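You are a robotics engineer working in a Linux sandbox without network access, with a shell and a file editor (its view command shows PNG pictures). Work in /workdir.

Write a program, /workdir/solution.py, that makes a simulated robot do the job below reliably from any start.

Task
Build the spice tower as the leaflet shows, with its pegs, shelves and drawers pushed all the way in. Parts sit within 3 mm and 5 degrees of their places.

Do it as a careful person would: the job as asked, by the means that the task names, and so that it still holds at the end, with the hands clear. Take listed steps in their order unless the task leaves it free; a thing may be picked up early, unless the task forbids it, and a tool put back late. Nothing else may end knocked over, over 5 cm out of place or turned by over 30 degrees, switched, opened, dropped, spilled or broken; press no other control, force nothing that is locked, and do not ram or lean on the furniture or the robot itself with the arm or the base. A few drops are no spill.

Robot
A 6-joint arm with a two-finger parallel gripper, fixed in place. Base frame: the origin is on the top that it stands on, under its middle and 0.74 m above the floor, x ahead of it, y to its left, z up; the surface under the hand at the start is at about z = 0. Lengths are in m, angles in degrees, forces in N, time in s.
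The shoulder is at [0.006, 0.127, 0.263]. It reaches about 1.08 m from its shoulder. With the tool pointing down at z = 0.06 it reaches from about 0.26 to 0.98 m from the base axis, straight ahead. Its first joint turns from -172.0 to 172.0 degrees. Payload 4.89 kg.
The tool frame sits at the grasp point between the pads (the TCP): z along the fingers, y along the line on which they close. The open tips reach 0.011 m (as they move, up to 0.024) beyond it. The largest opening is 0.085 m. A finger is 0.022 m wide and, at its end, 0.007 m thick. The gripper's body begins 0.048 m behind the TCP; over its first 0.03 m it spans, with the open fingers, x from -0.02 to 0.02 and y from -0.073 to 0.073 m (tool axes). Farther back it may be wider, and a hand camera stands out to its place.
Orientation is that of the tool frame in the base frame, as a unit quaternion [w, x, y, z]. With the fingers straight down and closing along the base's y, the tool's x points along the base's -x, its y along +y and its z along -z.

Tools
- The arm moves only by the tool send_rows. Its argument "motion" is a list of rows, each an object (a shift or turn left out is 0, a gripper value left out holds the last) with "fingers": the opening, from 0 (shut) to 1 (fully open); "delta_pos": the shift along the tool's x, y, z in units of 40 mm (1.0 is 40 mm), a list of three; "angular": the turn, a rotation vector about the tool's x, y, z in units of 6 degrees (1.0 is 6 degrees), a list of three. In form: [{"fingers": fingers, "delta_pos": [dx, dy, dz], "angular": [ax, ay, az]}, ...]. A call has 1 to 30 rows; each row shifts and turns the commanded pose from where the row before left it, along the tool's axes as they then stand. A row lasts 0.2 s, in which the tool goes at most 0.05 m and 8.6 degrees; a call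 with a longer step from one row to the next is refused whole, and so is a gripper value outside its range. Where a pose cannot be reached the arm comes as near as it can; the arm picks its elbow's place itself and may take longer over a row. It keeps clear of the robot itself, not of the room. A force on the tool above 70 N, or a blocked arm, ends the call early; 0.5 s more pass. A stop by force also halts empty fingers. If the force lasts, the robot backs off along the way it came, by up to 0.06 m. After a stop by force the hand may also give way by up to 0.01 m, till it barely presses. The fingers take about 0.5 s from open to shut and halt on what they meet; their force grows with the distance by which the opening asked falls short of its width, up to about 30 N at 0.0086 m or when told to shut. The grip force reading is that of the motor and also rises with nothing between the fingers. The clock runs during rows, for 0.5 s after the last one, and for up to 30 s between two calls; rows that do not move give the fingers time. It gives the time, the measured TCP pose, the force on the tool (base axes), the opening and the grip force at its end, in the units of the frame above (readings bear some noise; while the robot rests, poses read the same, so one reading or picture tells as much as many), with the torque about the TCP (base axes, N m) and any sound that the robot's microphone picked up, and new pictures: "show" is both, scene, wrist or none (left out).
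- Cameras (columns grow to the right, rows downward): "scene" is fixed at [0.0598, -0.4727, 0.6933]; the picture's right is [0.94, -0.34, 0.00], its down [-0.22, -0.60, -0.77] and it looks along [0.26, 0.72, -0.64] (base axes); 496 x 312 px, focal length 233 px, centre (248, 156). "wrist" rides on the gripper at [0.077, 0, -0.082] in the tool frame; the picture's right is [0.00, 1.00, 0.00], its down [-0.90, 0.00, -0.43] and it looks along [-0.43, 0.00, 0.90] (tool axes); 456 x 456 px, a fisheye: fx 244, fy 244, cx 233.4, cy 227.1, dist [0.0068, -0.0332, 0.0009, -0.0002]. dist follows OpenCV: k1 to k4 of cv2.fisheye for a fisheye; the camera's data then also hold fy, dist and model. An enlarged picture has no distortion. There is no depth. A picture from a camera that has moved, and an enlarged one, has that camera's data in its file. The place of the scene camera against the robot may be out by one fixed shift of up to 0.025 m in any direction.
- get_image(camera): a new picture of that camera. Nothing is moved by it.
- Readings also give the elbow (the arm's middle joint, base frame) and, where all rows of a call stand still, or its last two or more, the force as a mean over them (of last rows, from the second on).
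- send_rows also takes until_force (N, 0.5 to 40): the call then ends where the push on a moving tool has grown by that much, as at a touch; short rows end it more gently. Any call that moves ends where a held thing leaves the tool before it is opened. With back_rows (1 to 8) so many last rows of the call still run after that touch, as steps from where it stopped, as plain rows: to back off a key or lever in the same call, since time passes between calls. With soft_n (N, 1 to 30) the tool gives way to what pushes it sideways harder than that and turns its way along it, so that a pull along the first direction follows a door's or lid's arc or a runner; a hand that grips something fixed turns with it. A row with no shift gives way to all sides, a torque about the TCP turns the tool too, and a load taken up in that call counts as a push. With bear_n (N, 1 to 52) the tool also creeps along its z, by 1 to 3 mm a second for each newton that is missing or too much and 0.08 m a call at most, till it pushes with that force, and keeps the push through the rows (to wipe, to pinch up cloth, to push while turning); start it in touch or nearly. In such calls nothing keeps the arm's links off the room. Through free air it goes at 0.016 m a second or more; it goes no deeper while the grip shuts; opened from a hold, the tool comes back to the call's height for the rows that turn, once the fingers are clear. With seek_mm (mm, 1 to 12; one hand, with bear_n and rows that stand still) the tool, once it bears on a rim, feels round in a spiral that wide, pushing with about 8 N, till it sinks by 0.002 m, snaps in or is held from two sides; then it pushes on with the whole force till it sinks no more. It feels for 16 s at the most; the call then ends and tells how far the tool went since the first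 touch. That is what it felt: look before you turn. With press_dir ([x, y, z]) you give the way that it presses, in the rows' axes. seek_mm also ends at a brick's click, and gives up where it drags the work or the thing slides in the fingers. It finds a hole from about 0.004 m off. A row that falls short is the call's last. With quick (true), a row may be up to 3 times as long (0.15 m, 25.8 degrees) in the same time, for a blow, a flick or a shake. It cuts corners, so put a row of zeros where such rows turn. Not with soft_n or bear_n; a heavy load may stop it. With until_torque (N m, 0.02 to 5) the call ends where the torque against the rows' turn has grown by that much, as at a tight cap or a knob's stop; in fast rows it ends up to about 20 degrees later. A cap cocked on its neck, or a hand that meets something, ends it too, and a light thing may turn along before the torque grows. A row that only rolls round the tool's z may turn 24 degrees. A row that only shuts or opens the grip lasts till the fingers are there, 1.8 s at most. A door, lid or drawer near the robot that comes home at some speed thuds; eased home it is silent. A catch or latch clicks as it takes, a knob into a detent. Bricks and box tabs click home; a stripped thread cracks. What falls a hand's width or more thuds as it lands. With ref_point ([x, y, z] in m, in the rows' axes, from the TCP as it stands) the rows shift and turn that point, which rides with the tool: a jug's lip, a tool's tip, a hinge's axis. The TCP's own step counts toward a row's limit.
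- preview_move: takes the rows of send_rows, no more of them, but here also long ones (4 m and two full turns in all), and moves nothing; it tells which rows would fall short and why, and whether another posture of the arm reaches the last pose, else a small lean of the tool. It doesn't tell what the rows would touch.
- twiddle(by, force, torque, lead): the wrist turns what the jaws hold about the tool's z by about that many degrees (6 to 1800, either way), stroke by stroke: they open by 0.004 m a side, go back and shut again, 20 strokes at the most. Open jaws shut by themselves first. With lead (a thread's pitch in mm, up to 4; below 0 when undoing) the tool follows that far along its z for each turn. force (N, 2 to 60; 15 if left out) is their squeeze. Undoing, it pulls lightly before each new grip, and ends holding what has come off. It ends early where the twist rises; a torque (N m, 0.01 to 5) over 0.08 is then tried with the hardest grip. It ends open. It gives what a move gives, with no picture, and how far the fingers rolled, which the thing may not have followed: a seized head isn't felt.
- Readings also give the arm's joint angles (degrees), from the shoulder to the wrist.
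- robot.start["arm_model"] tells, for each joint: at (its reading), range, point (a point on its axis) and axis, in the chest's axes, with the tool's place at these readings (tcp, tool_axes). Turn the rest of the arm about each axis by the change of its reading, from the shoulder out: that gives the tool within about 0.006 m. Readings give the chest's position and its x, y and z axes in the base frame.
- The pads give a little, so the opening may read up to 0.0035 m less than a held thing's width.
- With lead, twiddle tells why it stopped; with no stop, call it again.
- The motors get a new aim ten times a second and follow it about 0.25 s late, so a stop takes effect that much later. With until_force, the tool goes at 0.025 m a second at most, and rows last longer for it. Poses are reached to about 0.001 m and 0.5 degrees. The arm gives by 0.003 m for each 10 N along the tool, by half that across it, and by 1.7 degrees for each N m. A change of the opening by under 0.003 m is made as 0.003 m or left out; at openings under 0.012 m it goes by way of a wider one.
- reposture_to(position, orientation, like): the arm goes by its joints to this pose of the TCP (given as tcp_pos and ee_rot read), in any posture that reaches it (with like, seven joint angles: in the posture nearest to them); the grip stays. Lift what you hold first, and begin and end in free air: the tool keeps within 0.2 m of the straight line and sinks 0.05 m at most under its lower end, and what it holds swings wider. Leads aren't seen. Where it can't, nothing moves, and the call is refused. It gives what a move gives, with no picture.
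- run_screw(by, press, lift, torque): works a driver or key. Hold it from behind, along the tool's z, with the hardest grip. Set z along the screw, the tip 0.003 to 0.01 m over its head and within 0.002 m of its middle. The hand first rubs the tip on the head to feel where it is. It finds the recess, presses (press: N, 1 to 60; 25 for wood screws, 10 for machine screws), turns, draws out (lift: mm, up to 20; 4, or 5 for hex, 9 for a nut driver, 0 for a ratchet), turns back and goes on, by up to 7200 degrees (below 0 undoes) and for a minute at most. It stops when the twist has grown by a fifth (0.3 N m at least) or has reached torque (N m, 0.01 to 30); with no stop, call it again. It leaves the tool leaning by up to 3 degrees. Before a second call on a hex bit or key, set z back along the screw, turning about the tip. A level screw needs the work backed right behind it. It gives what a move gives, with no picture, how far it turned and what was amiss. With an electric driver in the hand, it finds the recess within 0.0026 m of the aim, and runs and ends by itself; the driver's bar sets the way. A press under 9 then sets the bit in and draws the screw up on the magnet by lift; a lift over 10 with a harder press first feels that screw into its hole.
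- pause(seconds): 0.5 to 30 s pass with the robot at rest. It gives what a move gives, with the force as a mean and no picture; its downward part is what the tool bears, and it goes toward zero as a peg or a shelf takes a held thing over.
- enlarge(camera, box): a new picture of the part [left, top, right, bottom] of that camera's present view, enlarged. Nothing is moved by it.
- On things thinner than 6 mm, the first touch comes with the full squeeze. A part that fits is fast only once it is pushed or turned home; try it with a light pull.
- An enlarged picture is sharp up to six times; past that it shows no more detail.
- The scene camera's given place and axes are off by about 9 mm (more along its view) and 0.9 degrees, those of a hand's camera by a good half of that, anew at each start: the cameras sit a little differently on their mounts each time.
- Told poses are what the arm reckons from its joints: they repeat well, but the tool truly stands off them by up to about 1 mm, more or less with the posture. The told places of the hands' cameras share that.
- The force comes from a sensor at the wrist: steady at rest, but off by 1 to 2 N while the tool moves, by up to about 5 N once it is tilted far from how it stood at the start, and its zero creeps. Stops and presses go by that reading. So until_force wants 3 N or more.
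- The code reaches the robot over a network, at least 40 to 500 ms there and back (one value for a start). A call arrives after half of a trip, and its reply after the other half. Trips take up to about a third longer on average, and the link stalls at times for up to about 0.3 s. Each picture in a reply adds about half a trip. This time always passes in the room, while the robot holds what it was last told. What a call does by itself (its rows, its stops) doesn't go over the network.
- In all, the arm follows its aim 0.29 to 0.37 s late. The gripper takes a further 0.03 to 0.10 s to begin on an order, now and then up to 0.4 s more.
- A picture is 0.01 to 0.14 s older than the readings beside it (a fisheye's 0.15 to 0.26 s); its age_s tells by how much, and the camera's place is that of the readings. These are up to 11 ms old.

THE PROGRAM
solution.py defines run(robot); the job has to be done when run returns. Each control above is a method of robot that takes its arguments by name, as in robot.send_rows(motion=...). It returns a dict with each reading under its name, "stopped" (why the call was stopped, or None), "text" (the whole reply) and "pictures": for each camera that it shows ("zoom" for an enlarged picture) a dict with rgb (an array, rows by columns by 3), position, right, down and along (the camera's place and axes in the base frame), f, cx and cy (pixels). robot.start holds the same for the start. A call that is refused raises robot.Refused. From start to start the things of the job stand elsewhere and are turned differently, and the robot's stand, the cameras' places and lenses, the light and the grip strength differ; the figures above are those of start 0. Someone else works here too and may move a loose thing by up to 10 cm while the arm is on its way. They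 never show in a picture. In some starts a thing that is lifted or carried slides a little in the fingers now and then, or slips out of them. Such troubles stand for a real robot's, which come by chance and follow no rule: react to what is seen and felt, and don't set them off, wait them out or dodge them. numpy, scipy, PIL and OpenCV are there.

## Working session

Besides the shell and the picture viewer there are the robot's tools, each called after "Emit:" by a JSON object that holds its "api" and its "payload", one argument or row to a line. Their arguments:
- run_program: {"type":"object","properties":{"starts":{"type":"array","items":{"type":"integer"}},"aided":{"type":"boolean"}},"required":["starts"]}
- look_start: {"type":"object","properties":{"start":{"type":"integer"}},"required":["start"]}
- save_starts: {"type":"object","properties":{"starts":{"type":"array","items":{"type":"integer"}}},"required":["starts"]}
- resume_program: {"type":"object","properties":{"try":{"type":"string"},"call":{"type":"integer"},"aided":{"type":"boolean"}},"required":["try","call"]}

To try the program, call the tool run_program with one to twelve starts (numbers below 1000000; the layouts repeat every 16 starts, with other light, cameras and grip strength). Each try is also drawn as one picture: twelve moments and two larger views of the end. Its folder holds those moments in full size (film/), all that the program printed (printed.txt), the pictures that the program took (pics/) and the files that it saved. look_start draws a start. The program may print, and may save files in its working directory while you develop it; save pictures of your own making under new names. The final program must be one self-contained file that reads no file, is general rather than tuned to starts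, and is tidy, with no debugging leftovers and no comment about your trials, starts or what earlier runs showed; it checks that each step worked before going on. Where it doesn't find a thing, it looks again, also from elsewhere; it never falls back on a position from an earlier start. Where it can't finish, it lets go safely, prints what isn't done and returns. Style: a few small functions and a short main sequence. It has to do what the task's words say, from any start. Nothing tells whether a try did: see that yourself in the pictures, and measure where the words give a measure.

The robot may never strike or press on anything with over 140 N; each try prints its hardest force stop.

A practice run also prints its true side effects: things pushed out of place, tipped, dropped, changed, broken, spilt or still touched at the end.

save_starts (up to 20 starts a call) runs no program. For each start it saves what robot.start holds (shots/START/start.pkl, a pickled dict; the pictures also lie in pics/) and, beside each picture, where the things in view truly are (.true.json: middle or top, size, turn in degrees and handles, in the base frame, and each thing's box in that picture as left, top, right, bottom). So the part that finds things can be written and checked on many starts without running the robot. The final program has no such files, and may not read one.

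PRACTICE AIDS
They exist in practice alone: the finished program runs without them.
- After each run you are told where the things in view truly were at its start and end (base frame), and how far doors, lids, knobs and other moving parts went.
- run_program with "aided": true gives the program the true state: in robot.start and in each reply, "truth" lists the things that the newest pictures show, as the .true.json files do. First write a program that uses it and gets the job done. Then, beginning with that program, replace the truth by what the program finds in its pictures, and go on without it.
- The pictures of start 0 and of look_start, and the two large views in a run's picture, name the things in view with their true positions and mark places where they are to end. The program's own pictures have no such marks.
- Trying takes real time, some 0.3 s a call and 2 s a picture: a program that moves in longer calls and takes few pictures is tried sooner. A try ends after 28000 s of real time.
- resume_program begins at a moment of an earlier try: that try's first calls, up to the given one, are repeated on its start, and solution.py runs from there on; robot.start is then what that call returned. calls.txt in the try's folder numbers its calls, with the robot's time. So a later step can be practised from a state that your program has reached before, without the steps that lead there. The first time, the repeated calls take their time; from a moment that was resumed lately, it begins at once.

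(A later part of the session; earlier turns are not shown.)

```bash
cd /workdir && cat src/d_arm.py src/g_plan.py src/h_handling.py
```

```text
# ---------------------------------------------------------------- moving

SAFE_HEIGHT, ELBOW_ROOM = 300, 220    # below that height the arm stays so near to the things of the job
HUB = shift(520, -150, 520) @ turn(z=-15) @ DOWN


class Arm:
    """Moves the tool clear of the things it knows of, and keeps track of what it holds."""

    def __init__(self, robot):
        self.robot, self.reply = robot, robot.start
        self.aim = self.pose
        self.things = [Thing('stand', STAND, shift())]
        self.load = self.grip = self.hold = None    # the held thing, its grip, and its pose in the tool frame

    @property
    def pose(self):
        pose = shift(*np.multiply(self.reply['tcp_pos'], 1000))
        pose[:3, :3] = Rotation.from_quat(np.roll(self.reply['ee_rot'], -1)).as_matrix()
        return pose

    @property
    def width(self):
        return self.reply['grip_width'] * 1000

    @property
    def force(self):
        return np.array(self.reply['contact_force'])

    def known(self, *but):
        """The things that lie about in known places."""
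        return [thing for thing in self.things if not thing.lost and thing not in (self.load, *but)]

    def clearance(self, pose, width=None, ignore=None, laden=False):
        """The least gap between the robot at this tool pose and the things, safety margins taken off."""
        joints = joints_for(pose)
        if joints is None:
            return -np.inf
        hand = hand_shape(round(self.width if width is None else width))
        frames = arm_frames(joints)
        points = [apply(pose, hand.points)] + [apply(frames[k], centres) for k, centres, _ in ARM_BALLS]
        margins = [0.5 + 0.06 * (hand.high[2] - hand.points[:, 2])] + [np.full(len(c), r + 15) for _, c, r in ARM_BALLS]
        if laden and self.load:
            points.append(apply(pose @ self.hold, self.load.kind.shape.points[::3]))
            margins.append(np.zeros(len(points[-1])))
        points, margins = np.vstack(points), np.concatenate(margins)
        gap, astray = min(50, (points[:, 2] - margins).min()), points[:, 2] - margins < SAFE_HEIGHT
        if gap < -5:
            return gap
        for thing in self.things:
            shape, local = thing.kind.shape, (points - thing.pose[:3, 3]) @ thing.pose[:3, :3]
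            outside = local - local.clip(shape.low, shape.high)
            astray &= norm(outside @ thing.pose[:2, :3].T, axis=1) + margins > ELBOW_ROOM
            near = norm(outside, axis=1) - margins < max(gap, 0.1)
            if thing not in (self.load, ignore) and near.any():
                gap = min(gap, (shape.distance(local[near]) - margins[near]).min())
        return min(gap, (points[astray, 2] - margins[astray] - SAFE_HEIGHT).min(initial=gap))

    def follow(self, poses, rest=2, **options):
        """Sends the poses as rows and rests for some more. False if the motion was stopped on the way."""
        poses = [*poses, *[poses[-1]] * rest]
        for rows in np.array_split(poses, -(-len(poses) // 30)):
            changes = [between(a, b).round(4) for a, b in zip([self.aim, *rows], rows)]
            self.reply = self.robot.send_rows(
                motion=[{'delta_pos': list(c[:3] / 40), 'angular': list(c[3:] / 6)} for c in changes], **options)
            error = between(rows[-1], self.pose)    # rows add up unseen, so the reckoned aim is drawn to the readings
            self.aim = rows[-1] @ step(error * (1 if self.reply['stopped'] or norm(error) > 1.2 else 0.4))
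            if self.load and (self.width < 1.5 or 'left the tool' in (self.reply['stopped'] or '')):
                thing = self.release()
                thing.pose, thing.lost = thing.kind.shape.set_on(thing.pose, 0), True
                raise Setback(f'the {thing.name} slipped out of the fingers')
            if self.reply['stopped']:
                return False
        return True

    def slide(self, goal, speed=100, **options):
        """Goes straight to the goal, at the speed in mm/s."""
        change = between(self.aim, goal)
        count = int(max(norm(change[:3]) * 5 / speed, norm(change[3:]) / 5)) + 1
        return self.follow([self.aim @ step(change * (k + 1) / count) for k in range(count)], **options)

    def way_to(self, goal):
        """The lowest way to the goal that is well clear of everything, else the clearest; None if there is none."""
        enough = min(self.clearance(self.aim, laden=True), self.clearance(goal, laden=True), 33) - 3
        best, best_gap = None, min(enough, 0)
        for height, detour in [(height, []) for height in (0, 100, 170, 240, 310, 380, 450, 520)] + [(380, [HUB]), (520, [HUB])]:
            way = joint_way([self.aim, raised(self.aim, height), *detour, raised(goal, height), goal])
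            gap = min((self.clearance(pose, laden=True) for pose in way), default=-np.inf)
            if gap > best_gap + 8 * (bool(detour) and best is not None):
                best, best_gap = way, gap
            if gap >= enough:
                break
        return best

    def travel(self, goal, way=None):
        way = way or self.way_to(goal)
        if not way:
            raise Setback('there is no clear way for the arm')
        if not self.follow(way):
            raise Setback(f"the arm was stopped on its way: {self.reply['stopped']}")

    def fingers(self, opening):
        self.reply = self.robot.send_rows(motion=[{'fingers': min(opening / 85, 1)}])

    def release(self):
        """Takes note that the load is no longer held, and gives it."""
        thing, self.load = self.load, None
        thing.pose = self.pose @ self.hold
        return thing


def raised(pose, height):
    """The pose lifted to the height, and drawn in towards the shoulder as far as it needs to be."""
    lifted = shift(z=max(0, height - pose[2, 3])) @ pose
    inward = unit((SHOULDER - pose[:3, 3]) * [1, 1, 0])
    options = (shift(*inward * distance) @ lifted for distance in range(0, 300, 25))
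    return next((option for option in options if joints_for(option) is not None), pose)


def joint_way(poses):
    """Tool poses, a row apart, along straight lines in joint space; it starts and ends gently."""
    knots = [joints_for(pose) for pose in poses]
    if any(knot is None for knot in knots):
        return []
    joints = np.vstack([np.linspace(a, b, 2 + int(abs(b - a).max() / 6)) for a, b in zip(knots, knots[1:])])
    tools = [arm_frames(q)[3] for q in joints]
    changes = np.array([between(a, b) for a, b in zip(tools, tools[1:])])
    effort = np.r_[0, np.cumsum(np.maximum(norm(changes[:, :3], axis=1) / 42, norm(changes[:, 3:], axis=1) / 7.2))]
    paces = np.ones(int(effort[-1]) + 3)
    paces[[0, -1]] = 0.5
    marks = np.cumsum(paces) / paces.sum() * effort[-1]
    return [arm_frames([np.interp(mark, effort, column) for column in joints.T])[3] for mark in marks]




# ---------------------------------------------------------------- choosing grips and places

def room(arm, thing, stations):
    """The least clearance over tool poses and openings; it gives up at the first that has none."""
    gap = np.inf
    for pose, width in stations:
        gap = min(gap, arm.clearance(pose, width, ignore=thing))
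        if gap <= 0:
            break
    return gap


def room_to_take(arm, thing, pose, grip):
    """The clearance for taking the thing up, or laying it down, at this pose."""
    tool = pose @ grip.pose
    if tool[2, 2] > -0.35:
        return -np.inf
    return room(arm, thing, [(tool, grip.width), (shift(z=25) @ tool, grip.width)]
                + [(tool @ shift(z=-back), grip.opening) for back in (0, 30, 60)])


def short_of(kind, seat, left):
    """The pose of a part that has so far left to go to its seat."""
    return seat @ shift(*-left * unit(np.array(kind.entry, float)))


def room_to_fit(arm, thing, seat, grip):
    """The clearance for putting the thing into its seat, and how much is then left to push."""
    kind, length = thing.kind, norm(thing.kind.entry)
    for left in np.linspace(0.4, 1, 4) * kind.pushed if kind.pushed else [0]:
        tool = short_of(kind, seat, left) @ grip.pose
        gap = room(arm, thing, [(tool @ shift(z=-back), grip.opening) for back in (0, 30, 60)]
                   + [(short_of(kind, seat, far) @ grip.pose, grip.width) for far in (left, length, length + 40)])
        if gap > 0:
            break
    return gap, left


def choose_push(arm, thing, seat):
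    """A way to push the part into its seat for which the hand has room, if there is one."""
    for push in thing.kind.pushes:
        if room(arm, thing, [(short_of(thing.kind, seat, far) @ push.pose, push.width) for far in (4, 70)]) > 0:
            return push


def free_space(arm, thing, pose):
    """How far the thing, at this pose, is from all others; only the base may not lie on a board."""
    own, gaps = thing.kind.shape, []
    for other in arm.known(thing):
        shape = RACKS[other.name] if other.name in BOARDS and thing.kind is not BASE else other.kind.shape
        theirs = apply(inv(pose) @ other.pose, shape.points)
        gaps += [shape.distance(apply(inv(other.pose) @ pose, own.points)).min(),
                 norm(theirs - theirs.clip(own.low, own.high), axis=1).min()]
    return min(gaps)


def fitting_grips(arm, thing, seat):
    return [grip for grip in thing.kind.grips if grip.final and room_to_fit(arm, thing, seat, grip)[0] > 0]


def taking_grips(arm, thing, pose, candidates):
    return (grip for grip in candidates if room_to_take(arm, thing, pose, grip) > 0)


def choose_part(arm, loose, seat):
    """Which of these like parts to take for the seat, the grips that fit there, and one that takes it as it lies."""
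    fitting = fitting_grips(arm, loose[0], seat)
    for thing in loose:
        for grip in taking_grips(arm, thing, thing.pose, fitting):
            return thing, fitting, grip
    return loose[0], fitting, None


def spare_poses(arm, thing):
    """Poses in which the thing could lie, on the boards' open halves or about where it is; the roomiest first."""
    shape = thing.kind.shape
    spots = [board.pose @ shift(x, -58, 8) for board in arm.things if board.name in BOARDS for x in (25, -25, 72, -72)]
    spots.sort(key=lambda spot: norm(spot[:3, 3] - thing.middle) // 200)
    spots.append(shift(*thing.middle[:2], shape.foot(thing.pose)))
    poses = (spot @ turn(z=yaw) @ lying(shape, lie, 0) for lie in thing.kind.lies for spot in spots for yaw in range(0, 360, 30))
    spaces = [(min(free_space(arm, thing, pose), 50) // 10, pose) for pose in poses]
    return [pose for space, pose in sorted(spaces, key=lambda entry: -entry[0]) if space > 0]


def lettings_go(arm, thing, poses, candidates):
    """Grips, each with a pose in which it can let the thing go so that it settles in one of these poses."""
    shape = thing.kind.shape
    for (lift, tilt), pose, grip in itertools.product(thing.kind.drops, poses, candidates):
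        if (pose @ grip.pose)[2, 2] < 0:
            pivot = shift(*shape.middle)
            tilted = shape.set_on(pose @ pivot @ turn(*tilt * grip.pose[:3, 1]) @ inv(pivot), shape.foot(pose) + lift)
            if room_to_take(arm, thing, tilted, grip) > 0:
                yield grip, tilted


def takers(arm, thing):
    """All grips that take the thing as it lies, the most upright first."""
    return sorted(taking_grips(arm, thing, thing.pose, thing.kind.grips), key=lambda grip: round((thing.pose @ grip.pose)[2, 2], 1))


def regrip_plan(arm, thing, candidates, fitting):
    """One of the grips and a pose to let the part go in, on the shortest way to a fitting grip; None if there is none."""
    poses, useful = spare_poses(arm, thing), fitting
    for _ in range(3 if candidates else 0):
        goals = [pose for pose in poses if any(taking_grips(arm, thing, pose, useful))]
        for plan in lettings_go(arm, thing, goals, candidates):
            return plan
        useful = [grip for grip in thing.kind.grips if any(lettings_go(arm, thing, goals, [grip]))]


def staged(arm, things):
    """A stand-in for the arm that has to keep clear of these things."""
    stage = copy(arm)
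    stage.things = things
    return stage


def rehearse(arm, site):
    """Whether the arm has room to fit every part, with the tower at this site."""
    stage = staged(arm, [replace(thing, pose=site if thing.kind is BASE else thing.pose) for thing in arm.things])
    left = list(stage.things)
    for name, kind, place in PLAN:
        thing, fitting, grip = choose_part(stage, [thing for thing in left if thing.name == name], site @ place)
        if not fitting or (kind is SIDE and not grip) or (kind.pushed and not choose_push(stage, thing, site @ place)):
            return False
        left.remove(thing)
        thing.pose = site @ place
    return True


def workable(arm, site, slack):
    """Whether the tower can be built at this site, even if it stands a little off."""
    return all(rehearse(arm, site @ step(np.multiply(slack, (x, y, 0, 0, 0, z))))
               for x, y, z in ((0, 0, 0), (2, 2, 1), (-2, 2, -1), (2, -2, -1), (-2, -2, 1)))


def choose_site(arm, base):
    """A grip for the base and a site between the boards at which the tower can be built."""
    first, second = (thing.pose[:3, 3] for thing in arm.things if thing.name in BOARDS)
    gap = shift(*(first + second)[:2] / 2) @ turn(z=np.degrees(np.arctan2(*(second - first)[1::-1])))
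    for yaw, x, y in sorted(itertools.product(range(-180, 180, 20), (0, -30, 30), (-20, 20, -60, 60)),
                            key=lambda site: abs(site[0]) + abs(site[1]) + abs(site[2]) / 2):
        site = gap @ shift(x, y) @ turn(z=yaw - 90)
        if free_space(arm, base, site) > 15 and workable(arm, site, 5):
            for grip in taking_grips(arm, base, site, taking_grips(arm, base, base.pose, BASE.grips)):
                return grip, site
    raise Setback('there is no site at which the arm can build the tower')


def hinders(arm, leaflet, pose):
    """Whether the leaflet, at this pose, is in the way of the arm's shoulder while the hand is over the boards."""
    stage = staged(arm, [replace(thing, pose=pose) if thing is leaflet else thing for thing in arm.things])
    spots = [apply(thing.pose, spot) for thing in arm.things if thing.name in BOARDS for spot in box(70, 100, (400,))]
    tools = [shift(*spot) @ turn(z=np.degrees(np.arctan2(spot[1], spot[0]))) @ DOWN for spot in spots]
    return any(stage.clearance(tool) < 0 for tool in tools if arm.clearance(tool, ignore=leaflet) > 0)


# ---------------------------------------------------------------- handling

def let_go(arm, opening):
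    if arm.load:
        arm.release()
    arm.fingers(opening)
    arm.slide(arm.aim @ shift(z=-60), 70)


def take(arm, eyes, thing, grip):
    """Closes the fingers on the thing and lifts it clear."""
    arm.fingers(grip.opening)
    arm.travel(thing.pose @ grip.pose @ shift(z=-60))
    eyes.confirm(thing)
    arm.slide(thing.pose @ grip.pose @ shift(z=-40))
    try:
        if ease(arm, [thing.pose @ grip.pose], speed=25) > 2:
            raise Setback(f'the fingers met something on their way to the {thing.name}')
        eyes.confirm(thing)
        arm.fingers(0)
        if abs(arm.width - grip.width) > 3.5:
            raise Setback(f'the fingers missed the {thing.name}')
    except Setback:
        let_go(arm, grip.opening)
        thing.lost = True
        raise
    arm.load, arm.grip, arm.hold = thing, grip, inv(grip.pose)
    if not arm.slide(shift(z=25) @ arm.aim, 50) or not eyes.measure_hold():
        raise Setback(f'the {thing.name} did not come up as it should')


def lay_down(arm, eyes, pose):
    """Sets the held thing down at the pose, feeling for the surface."""
    arm.travel(shift(z=25) @ pose @ inv(arm.hold))
    eyes.measure_hold()
    arm.slide(shift(z=12) @ pose @ inv(arm.hold), 50)
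    ease(arm, [shift(z=height) @ pose @ inv(arm.hold) for height in (2, 0.5, -1)], 2.5)
    let_go(arm, arm.grip.opening)


def ease(arm, poses, limit=4, speed=15):
    """Goes through the poses, feeling at each, till a force over the limit resists. Gives the way that is left."""
    calm, way = arm.force, unit(poses[-1][:3, 3] - arm.aim[:3, 3])
    for pose in poses:
        if not arm.slide(pose, speed, rest=4, until_force=max(6, limit + 2)) or (calm - arm.force) @ way > limit:
            break
    return (poses[-1] - arm.pose)[:3, 3] @ way


def insert(arm, eyes, tower, place):
    """Lines the held part up with its seat by sight, and eases it in as far as the fingers have room."""
    thing, length, aside = arm.load, norm(arm.load.kind.entry), np.zeros(3)
    closing = arm.grip.pose[:3, 1]
    unsure = unit(np.cross(thing.kind.entry, closing))

    def tool(far):
        return short_of(thing.kind, tower.base.pose @ place, far) @ shift(*aside) @ inv(arm.hold)

    arm.travel(tool(length + 40))
    for aside in (aside, 1.3 * unsure, -1.3 * unsure, closing, -closing):
        for far in (length + 7, length + 3):
            if not eyes.measure_hold():
                raise Setback(f'the {thing.name} does not sit right in the fingers')
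            eyes.measure_tower(tower)
            gap, left = room_to_fit(arm, thing, tower.base.pose @ place, replace(arm.grip, pose=inv(arm.hold)))
            if gap < -1:
                raise Setback(f'the hand has no room to put the {thing.name} in')
            arm.slide(tool(far), 50, rest=4)
        stations = [length - 1, length - 4, *np.linspace(length - 8, left, int(length - left) // 12 + 2)]
        if ease(arm, [tool(far) for far in stations], 8 if thing.kind.entry[2] else 1.2) < 2.5:
            let_go(arm, arm.grip.opening)
            return tower.add(thing)
        arm.slide(tool(length + 12), 30)
    arm.slide(tool(length + 40), 30)
    raise Setback(f'the {thing.name} does not go in')


def shortfall(tower, thing, place):
    """How far the part still has to go into its place."""
    return -between(place, tower.parts[thing])[:3] @ unit(np.array(thing.kind.entry, float))


def push_home(arm, eyes, tower, thing, place):
    """Pushes a peg, a shelf or a drawer in with the fingertips."""
    push, short = choose_push(arm, thing, tower.base.pose @ place), max(shortfall(tower, thing, place), 0)
    if not push:
        raise Setback(f'the hand has no room to push the {thing.name}')

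    def tool(far):
        return short_of(thing.kind, tower.base.pose @ place, far) @ push.pose

    arm.fingers(push.opening)
    arm.travel(tool(70))
    eyes.measure_tower(tower)
    arm.slide(tool(short + 16), 50, rest=4)
    left = ease(arm, [tool(far) for far in np.linspace(short, -2, int(short) // 8 + 2)], 1.5)
    thing.pose = short_of(thing.kind, tower.base.pose @ place, max(left - 2, 0))
    tower.add(thing)
    arm.slide(tool(left + 4), 8, rest=0)
    arm.slide(tool(70), 70)
```

```bash
cd /workdir && cat src/f_eyes.py src/i_job.py
```

```text
# ---------------------------------------------------------------- looking

ALL_ROUND = range(0, 360, 20)
SURE, STILL_THERE = 0.32, 0.2    # the rating of a thing that is found, and the support for one where it was thought to be


class Eyes:
    """Takes the wrist camera to things, finds them and measures them."""

    def __init__(self, arm):
        data = arm.reply['pictures']['wrist']
        told = shift(*np.multiply(data['position'], 1000))
        told[:3, :3] = Rotation.from_matrix(np.c_[data['right'], data['down'], data['along']]).as_matrix()
        self.arm, self.camera = arm, Camera(inv(arm.pose) @ told, SWIVEL_SIGMAS)
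        self.first = Picture(data, self.camera, arm.pose, arm.width)

    def picture(self, points=None):
        """The whole view, or the part of it that has these points, enlarged."""
        arm, size = self.arm, len(self.first.tones)
        if points is None:
            data = arm.robot.get_image(camera='wrist')['pictures']['wrist']
        else:
            pixels = self.first.pixels(apply(self.first.tool @ inv(arm.pose), points)).clip(0, size)
            distance = norm(apply(inv(arm.pose @ LENS), points), axis=1).mean()
            half = min(max(np.ptp(pixels, axis=0).max() / 2 + 10, 50 * self.first.focal / distance), 160)
            middle = ((pixels.min(0) + pixels.max(0)) / 2).clip(half, size - half)
            data = arm.robot.enlarge(camera='wrist', box=[int(v) for v in np.r_[middle - half, middle + half]])['pictures']['zoom']
        return Picture(data, self.camera, arm.pose, arm.width)

    def in_the_way(self, *but):
        held = [(self.arm.load.kind.shape, self.arm.pose @ self.arm.hold)] if self.arm.load not in (None, *but) else []
        return scenery(self.arm.known(*but)) + held

    def go_to_see(self, target, distance, slants, yaws, earlier):
        """Takes the camera to the nearest free place with a new view of the target. False if there is none."""
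        arm, now = self.arm, joints_for(self.arm.aim)
        options = []
        for (rank, slant), yaw in itertools.product(enumerate(slants), yaws):
            lens = shift(*target) @ turn(z=yaw) @ turn(y=-slant) @ DOWN @ shift(z=-distance) @ turn(y=-12)
            joints = joints_for(lens @ inv(LENS))
            fresh = all(unit(lens[:3, 3] - target) @ unit(picture.eye - target) < 0.86 for picture in earlier)
            if joints is not None and fresh:
                options.append((abs(joints - (joints if now is None else now)).max() + 70 * rank, lens))
        for _, lens in sorted(options, key=lambda option: option[0]):
            hidden = any(shape.hides(apply(inv(pose), [target]), apply(inv(pose), lens[:3, 3]), 3)[0]
                         for shape, pose in scenery(arm.known()) if not encloses(shape, pose, target))
            tool = lens @ inv(LENS)
            if not hidden and arm.clearance(tool, laden=True) > 15 and (way := arm.way_to(tool)):
                arm.travel(tool, way)
                return True
        return False

    def views(self, target, radius, distance, count=2, slants=(25, 12, 40, 55), yaws=ALL_ROUND):
        """Pictures of all within the radius of the target, from different sides."""
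        pictures = []
        while len(pictures) < count and any(self.go_to_see(target, distance + more, slants, yaws, pictures) for more in (0, 80, 160)):
            across = np.array([self.arm.pose[:3, 1], np.cross(self.arm.pose[:3, 1], unit(target - apply(self.arm.pose, LENS[:3, 3])))])
            pictures.append(self.picture(target + radius * np.vstack([across, -across])))
        return pictures

    def wide_views(self, spot):
        return self.views(spot * [1, 1, 0], 215, 380, slants=(12, 25, 40))

    def leads(self, thing, spot, pictures):
        """The three likeliest places for the thing in wide views of the spot."""
        places = []
        for _, pose in recognise(thing.kind, pictures, spot, 200, self.arm.known()) if pictures else []:
            middle = apply(pose, thing.kind.shape.middle)
            if all(norm(middle - place) > 25 for place in places):
                places.append(middle)
        return places[:3]

    def spot(self, thing, place):
        """Looks for a lost thing from close by. True if it lies about this place."""
        radius = thing.kind.shape.radius
        yaws = heading(thing.pose) + 90 + np.arange(-60, 61, 20) if thing.kind is LEAFLET else ALL_ROUND
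        pictures = self.views(place, radius + 45, radius + 170, yaws=yaws)
        matches = recognise(thing.kind, pictures, place, 45, self.arm.known()) if pictures else []
        if matches and matches[0][0] > SURE:
            thing.pose, thing.lost = matches[0][1], False
        return not thing.lost

    def find(self, thing):
        """Measures the thing where it was last; if it is gone, searches around there and then all over the work."""
        last = thing.middle.clip(max=(np.inf, np.inf, thing.kind.shape.radius / 2))
        thing.lost = True
        if self.spot(thing, last):
            return
        for spot in [last] + [other.middle for other in self.arm.things if other.kind in (BASE, *BOARDS.values())]:
            if any(self.spot(thing, place) for place in self.leads(thing, spot, self.wide_views(spot))):
                return
        raise Setback(f'the {thing.name} is nowhere to be seen')

    def find_front(self, base):
        """Turns the base's frame so that the label is at its front."""
        faces, reds = [base.pose, base.pose @ turn(z=180)], []
        for face in faces:
            yaws = heading(face) + 90 + np.array([0, -25, 25])
            pictures = self.views(apply(face, [0, -57, 13]), 70, 230, 1, (55, 42, 30), yaws)
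            middle, ends = ([hues(picture.colours(apply(face, box(xs, (-58,), (8, 13, 18)))))[:, 2].mean() for picture in pictures]
                            for xs in (tuple(range(-22, 23, 4)), (-50, -42, -34, 34, 42, 50)))
            reds.append(middle[0] - ends[0] if pictures else -0.06)
        if abs(reds[0] - reds[1]) < 0.03:
            raise Setback('the label of the base cannot be made out')
        base.pose = levelled(faces[np.argmin(reds)])

    def confirm(self, thing):
        """Checks from where the hand stands that the thing has not been moved, and measures it anew."""
        shape = thing.kind.shape
        picture = self.picture(apply(thing.pose, shape.corners))
        doubt = doubt_at_rest(shape, thing.pose, 1.5, 1.5, 0.7, 0.7, 0.7, 1.5)
        match = fit(shape, thing.pose, doubt, [picture], self.in_the_way(thing))
        if match.support < STILL_THERE:
            thing.lost = True
            raise Setback(f'the {thing.name} is not where it was')
        thing.pose = match.pose

    def measure_hold(self):
        """Measures how the load sits in the fingers; it may have slid or swivelled. False if it cannot be made out."""
        arm, shape = self.arm, self.arm.load.kind.shape
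        picture = self.picture(apply(arm.pose @ arm.hold, shape.corners))
        pads = inv(arm.hold) @ shift(z=fingertips(arm.width) - 8)
        doubts = [doubt_about(pads, slide, 0.5, slide, cocked, swivel, cocked)
                  for slide, swivel, cocked in ((1, 1.5, 0.8), (7, 1, 0.8), (1.5, 3, 3), (1.5, 7, 1), (5, 7, 2))]
        match = fit_plainest(shape, arm.pose @ arm.hold, doubts, [picture], self.in_the_way(arm.load))
        if match.support > STILL_THERE:
            arm.hold = inv(arm.pose) @ match.pose
        return match.support > STILL_THERE

    def measure_tower(self, tower, picture=None):
        """Measures where the tower stands, as seen from where the hand is now."""
        count, guess = min(len(tower.parts), 3), levelled(tower.base.pose)
        picture = picture or self.picture(apply(guess, carcass(count).corners))
        others = self.in_the_way(tower.base, *list(tower.parts)[:count])
        doubts = [np.diag(np.square([spread, spread, 0.3, 0.1, 0.1, spread / 2]))
                  + doubt_about(inv(guess) @ picture.tool, *ARM_SIGMAS) for spread in (1, 8)]
        match = fit_plainest(carcass(count), guess, doubts, [picture], others)
        if match.support < STILL_THERE and match.seen > 0.05:
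            tower.base.lost = True
            raise Setback('the tower is not where it was')
        tower.stand_at(match.pose)

    def inspect(self, tower, thing):
        """Measures how a part sits in the tower."""
        kind, way = thing.kind, unit(np.array(thing.kind.entry, float))
        if way[1]:
            yaws = heading(tower.base.pose) + 90 + np.arange(-40, 41, 20)
            pictures = self.views(apply(thing.pose, kind.shape.middle * (0, 0, 1) - 50 * way), 110, 270, 2, (55, 45, 65, 35), yaws)
        else:
            pictures = self.views(thing.middle, 110, 270)
        if not pictures:
            raise Setback(f'there is no view of the {thing.name}')
        stands = []
        for picture in pictures:
            self.measure_tower(tower, picture)
            stands.append(tower.base.pose)
        for picture, stand in zip(pictures, stands):
            picture.tool = tower.base.pose @ inv(stand) @ picture.tool
        doubts = [np.diag(np.square([*0.7 + spread * abs(way), 1, 1, 1])) for spread in (2, 8)]
        match = fit_plainest(kind.shape, thing.pose, doubts, pictures, self.in_the_way(thing))
        if match.support < STILL_THERE:
            del tower.parts[thing]
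            thing.lost = True
            raise Setback(f'the {thing.name} is not in its place')
        thing.pose = match.pose
        tower.add(thing)


# ---------------------------------------------------------------- the job

class Job:
    """The steps of the job. Each may be begun again after a setback."""

    def __init__(self, robot):
        self.arm = Arm(robot)
        self.eyes = Eyes(self.arm)
        self.tower = self.leaflet = self.leaflet_home = None
        self.fitted = {}    # the part that was put in at each step of the plan

    def persist(self, action, *arguments, tries=6):
        for attempt in range(tries):
            try:
                if self.arm.load:
                    lay_down(self.arm, self.eyes, self.arm.load.pose)
                return action(*arguments)
            except Setback as setback:
                print(f'Setback: {setback}.')
                if attempt == tries - 1:
                    raise

    def discover(self, name, kind, pictures, centre, reach):
        matches = recognise(kind, pictures, centre, reach, self.arm.things)
        if not matches or matches[0][0] < 0.12:
            raise Setback(f'the {name} is not to be seen')
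        self.arm.things.append(Thing(name, kind, matches[0][1]))
        return self.arm.things[-1]

    def survey(self):
        """Finds the base, the leaflet and the boards from high up, and with them how the camera sits."""
        arm, eyes = self.arm, self.eyes
        del arm.things[1:]
        arm.slide(shift(z=470 - arm.aim[2, 3]) @ arm.aim, 200)
        sweep, over = [], []
        for azimuth in np.array([15, -15, -45]) + RANDOM.uniform(-5, 5):
            arm.travel(turn(z=azimuth) @ shift(620, 0, 470) @ DOWN)
            sweep.append(eyes.picture())
        calibrate_on_pads(eyes.camera, sweep)
        base = self.discover('base', BASE, sweep, (450, -100), 750)
        azimuth = max(np.degrees(np.arctan2(base.middle[1], base.middle[0])), -52)
        for roll in np.array([-105, 0, 105]) + RANDOM.uniform(-10, 10):
            arm.travel(turn(z=azimuth) @ shift(min(norm(base.middle[:2]), 680), 0, 470) @ turn(z=roll) @ DOWN)
            over.append(eyes.picture())
        self.leaflet = self.discover('leaflet', LEAFLET, over, base.middle, 520)
        for name, kind in PACKED_BOARDS.items():
            board = self.discover(name, kind, over, base.middle, 520)
            board.pose = levelled(board.pose)
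        self.tower = Tower(base)
        self.calibrate()

    def calibrate(self):
        base = self.tower.base
        pictures = self.eyes.views(base.middle, 100, 250, 4, (35, 22, 48))
        base.pose, misfit = calibrate_on_base(self.eyes.camera, pictures, base.pose)
        if len(pictures) < 2 or misfit > 4:
            raise Setback('the pictures of the base do not agree')

    def move_leaflet(self, pose):
        arm, leaflet = self.arm, self.leaflet
        grip = next(taking_grips(arm, leaflet, pose, taking_grips(arm, leaflet, leaflet.pose, LEAFLET.grips)), None)
        if grip is None:
            raise Setback('there is no way to take the leaflet')
        take(arm, self.eyes, leaflet, grip)
        lay_down(arm, self.eyes, pose)

    def clear_leaflet(self):
        """Stands the leaflet a little aside if the arm's shoulder would touch it."""
        if self.leaflet.lost:
            self.eyes.find(self.leaflet)
        pose = levelled(self.leaflet.pose)
        if hinders(self.arm, self.leaflet, pose):
            self.leaflet_home = pose if self.leaflet_home is None else self.leaflet_home
            places = (pose @ shift(way * far) for far in range(80, 240, 20) for way in (1, -1))
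            self.move_leaflet(next((place for place in places if not hinders(self.arm, self.leaflet, place @ shift(y=20))), pose))
            self.calibrate()

    def return_leaflet(self):
        while self.leaflet_home is not None:
            self.eyes.find(self.leaflet)
            if norm(between(self.leaflet_home, self.leaflet.pose)) < 20:
                return
            self.move_leaflet(self.leaflet_home)

    def find_parts(self, board):
        """Finds the parts that came on a board."""
        arm, eyes = self.arm, self.eyes
        pictures = eyes.wide_views(board.middle)
        board.pose = levelled(fit(board.kind.shape, board.pose, np.diag([25, 25, 0.3, 0.01, 0.01, 2]), pictures).pose)
        arm.things = [thing for thing in arm.things if thing.name not in dict(ON_BOARD[board.name])]
        for name, spot in ON_BOARD[board.name]:
            part = Thing(name, next(kind for other, kind, _ in PLAN if other == name), board.pose, lost=True)
            places = [apply(board.pose, spot)] if spot else eyes.leads(part, board.middle, pictures)
            if not any(eyes.spot(part, place) for place in places):
                eyes.find(part)
            arm.things.append(part)
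        board.kind = BOARDS[board.name]

    def set_base(self):
        """Leaves the base where the tower can be built, moving it there if need be."""
        arm, eyes, base = self.arm, self.eyes, self.tower.base
        for _ in range(3):
            eyes.find(base)
            eyes.find_front(base)
            if workable(arm, base.pose, 3):
                return
            grip, site = choose_site(arm, base)
            take(arm, eyes, base, grip)
            lay_down(arm, eyes, site)
        raise Setback('the base does not stand where the tower can be built')

    def lay_anew(self, thing, fitting, stage):
        """Moves or turns a part so that it comes nearer to being taken for fitting. False if there is no way."""
        plan, thing.lost = regrip_plan(stage, thing, takers(self.arm, thing), fitting), True
        if plan:
            take(self.arm, self.eyes, thing, plan[0])
            lay_down(self.arm, self.eyes, plan[1])
        return bool(plan)

    def clear_site(self):
        """Moves the parts that the hand could not get at once the tower stands."""
        arm, site = self.arm, self.tower.base.pose
        stage = staged(arm, arm.things + [Thing('tower', Kind(carcass(3), {}), site)])
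        for (name, kind, place), thing in itertools.product(PLAN[3:], arm.things):
            if thing.name == name:
                if thing.lost:
                    self.eyes.find(thing)
                if not takers(stage, thing) and takers(arm, thing):
                    self.lay_anew(thing, fitting_grips(stage, thing, site @ place), stage)

    def fetch(self, name, seat):
        """Takes a part of that name in a grip with which it can be fitted, laying it anew if need be."""
        arm, eyes = self.arm, self.eyes
        loose = [thing for thing in arm.things if thing.name == name and thing not in self.tower.parts]
        for _ in range(5):
            for thing in loose:
                if thing.lost:
                    eyes.find(thing)
            thing, fitting, grip = choose_part(arm, loose, seat)
            if grip:
                take(arm, eyes, thing, grip)
                return thing
            if not any(self.lay_anew(thing, fitting, arm) for thing in loose):
                break
        raise Setback(f'the {name} cannot be taken the right way')

    def fit_part(self, number):
        """Does one step of the plan, and sees that the part is home."""
        arm, eyes, tower = self.arm, self.eyes, self.tower
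        name, kind, place = PLAN[number]
        if tower.base.lost and not tower.parts:
            self.set_base()
        tower.base.lost = False
        if self.fitted.get(number) not in tower.parts:
            self.fitted[number] = self.fetch(name, tower.base.pose @ place)
            insert(arm, eyes, tower, place)
            if kind.pushed:
                push_home(arm, eyes, tower, self.fitted[number], place)
        thing = self.fitted[number]
        for allowed in (1.2, 1.6, 2.2):
            eyes.inspect(tower, thing)
            if shortfall(tower, thing, place) < (2.5 if kind.entry[2] else allowed):
                return
            if kind.pushed:
                push_home(arm, eyes, tower, thing, place)
        raise Setback(f'the {name} is not all the way in')

    def withdraw(self):
        arm = self.arm
        if arm.load:
            let_go(arm, arm.grip.opening)
        arm.travel(raised(arm.aim, 420))


def run(robot):
    job, done = Job(robot), 0
    try:
        job.persist(job.survey)
        job.persist(job.clear_leaflet)
        for board in [thing for thing in job.arm.things if thing.name in BOARDS]:
            job.persist(job.find_parts, board)
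        job.persist(job.set_base)
        job.persist(job.clear_site)
        for done in range(len(PLAN)):
            job.persist(job.fit_part, done)
        for done in reversed(range(3, len(PLAN))):
            job.persist(job.fit_part, done)
        print('The tower is built.')
    except Setback:
        print('Not done:', ', '.join(name for name, _, _ in PLAN[done:]))
    for action in (job.return_leaflet, job.withdraw):
        with suppress(Setback):
            job.persist(action, tries=3)
```

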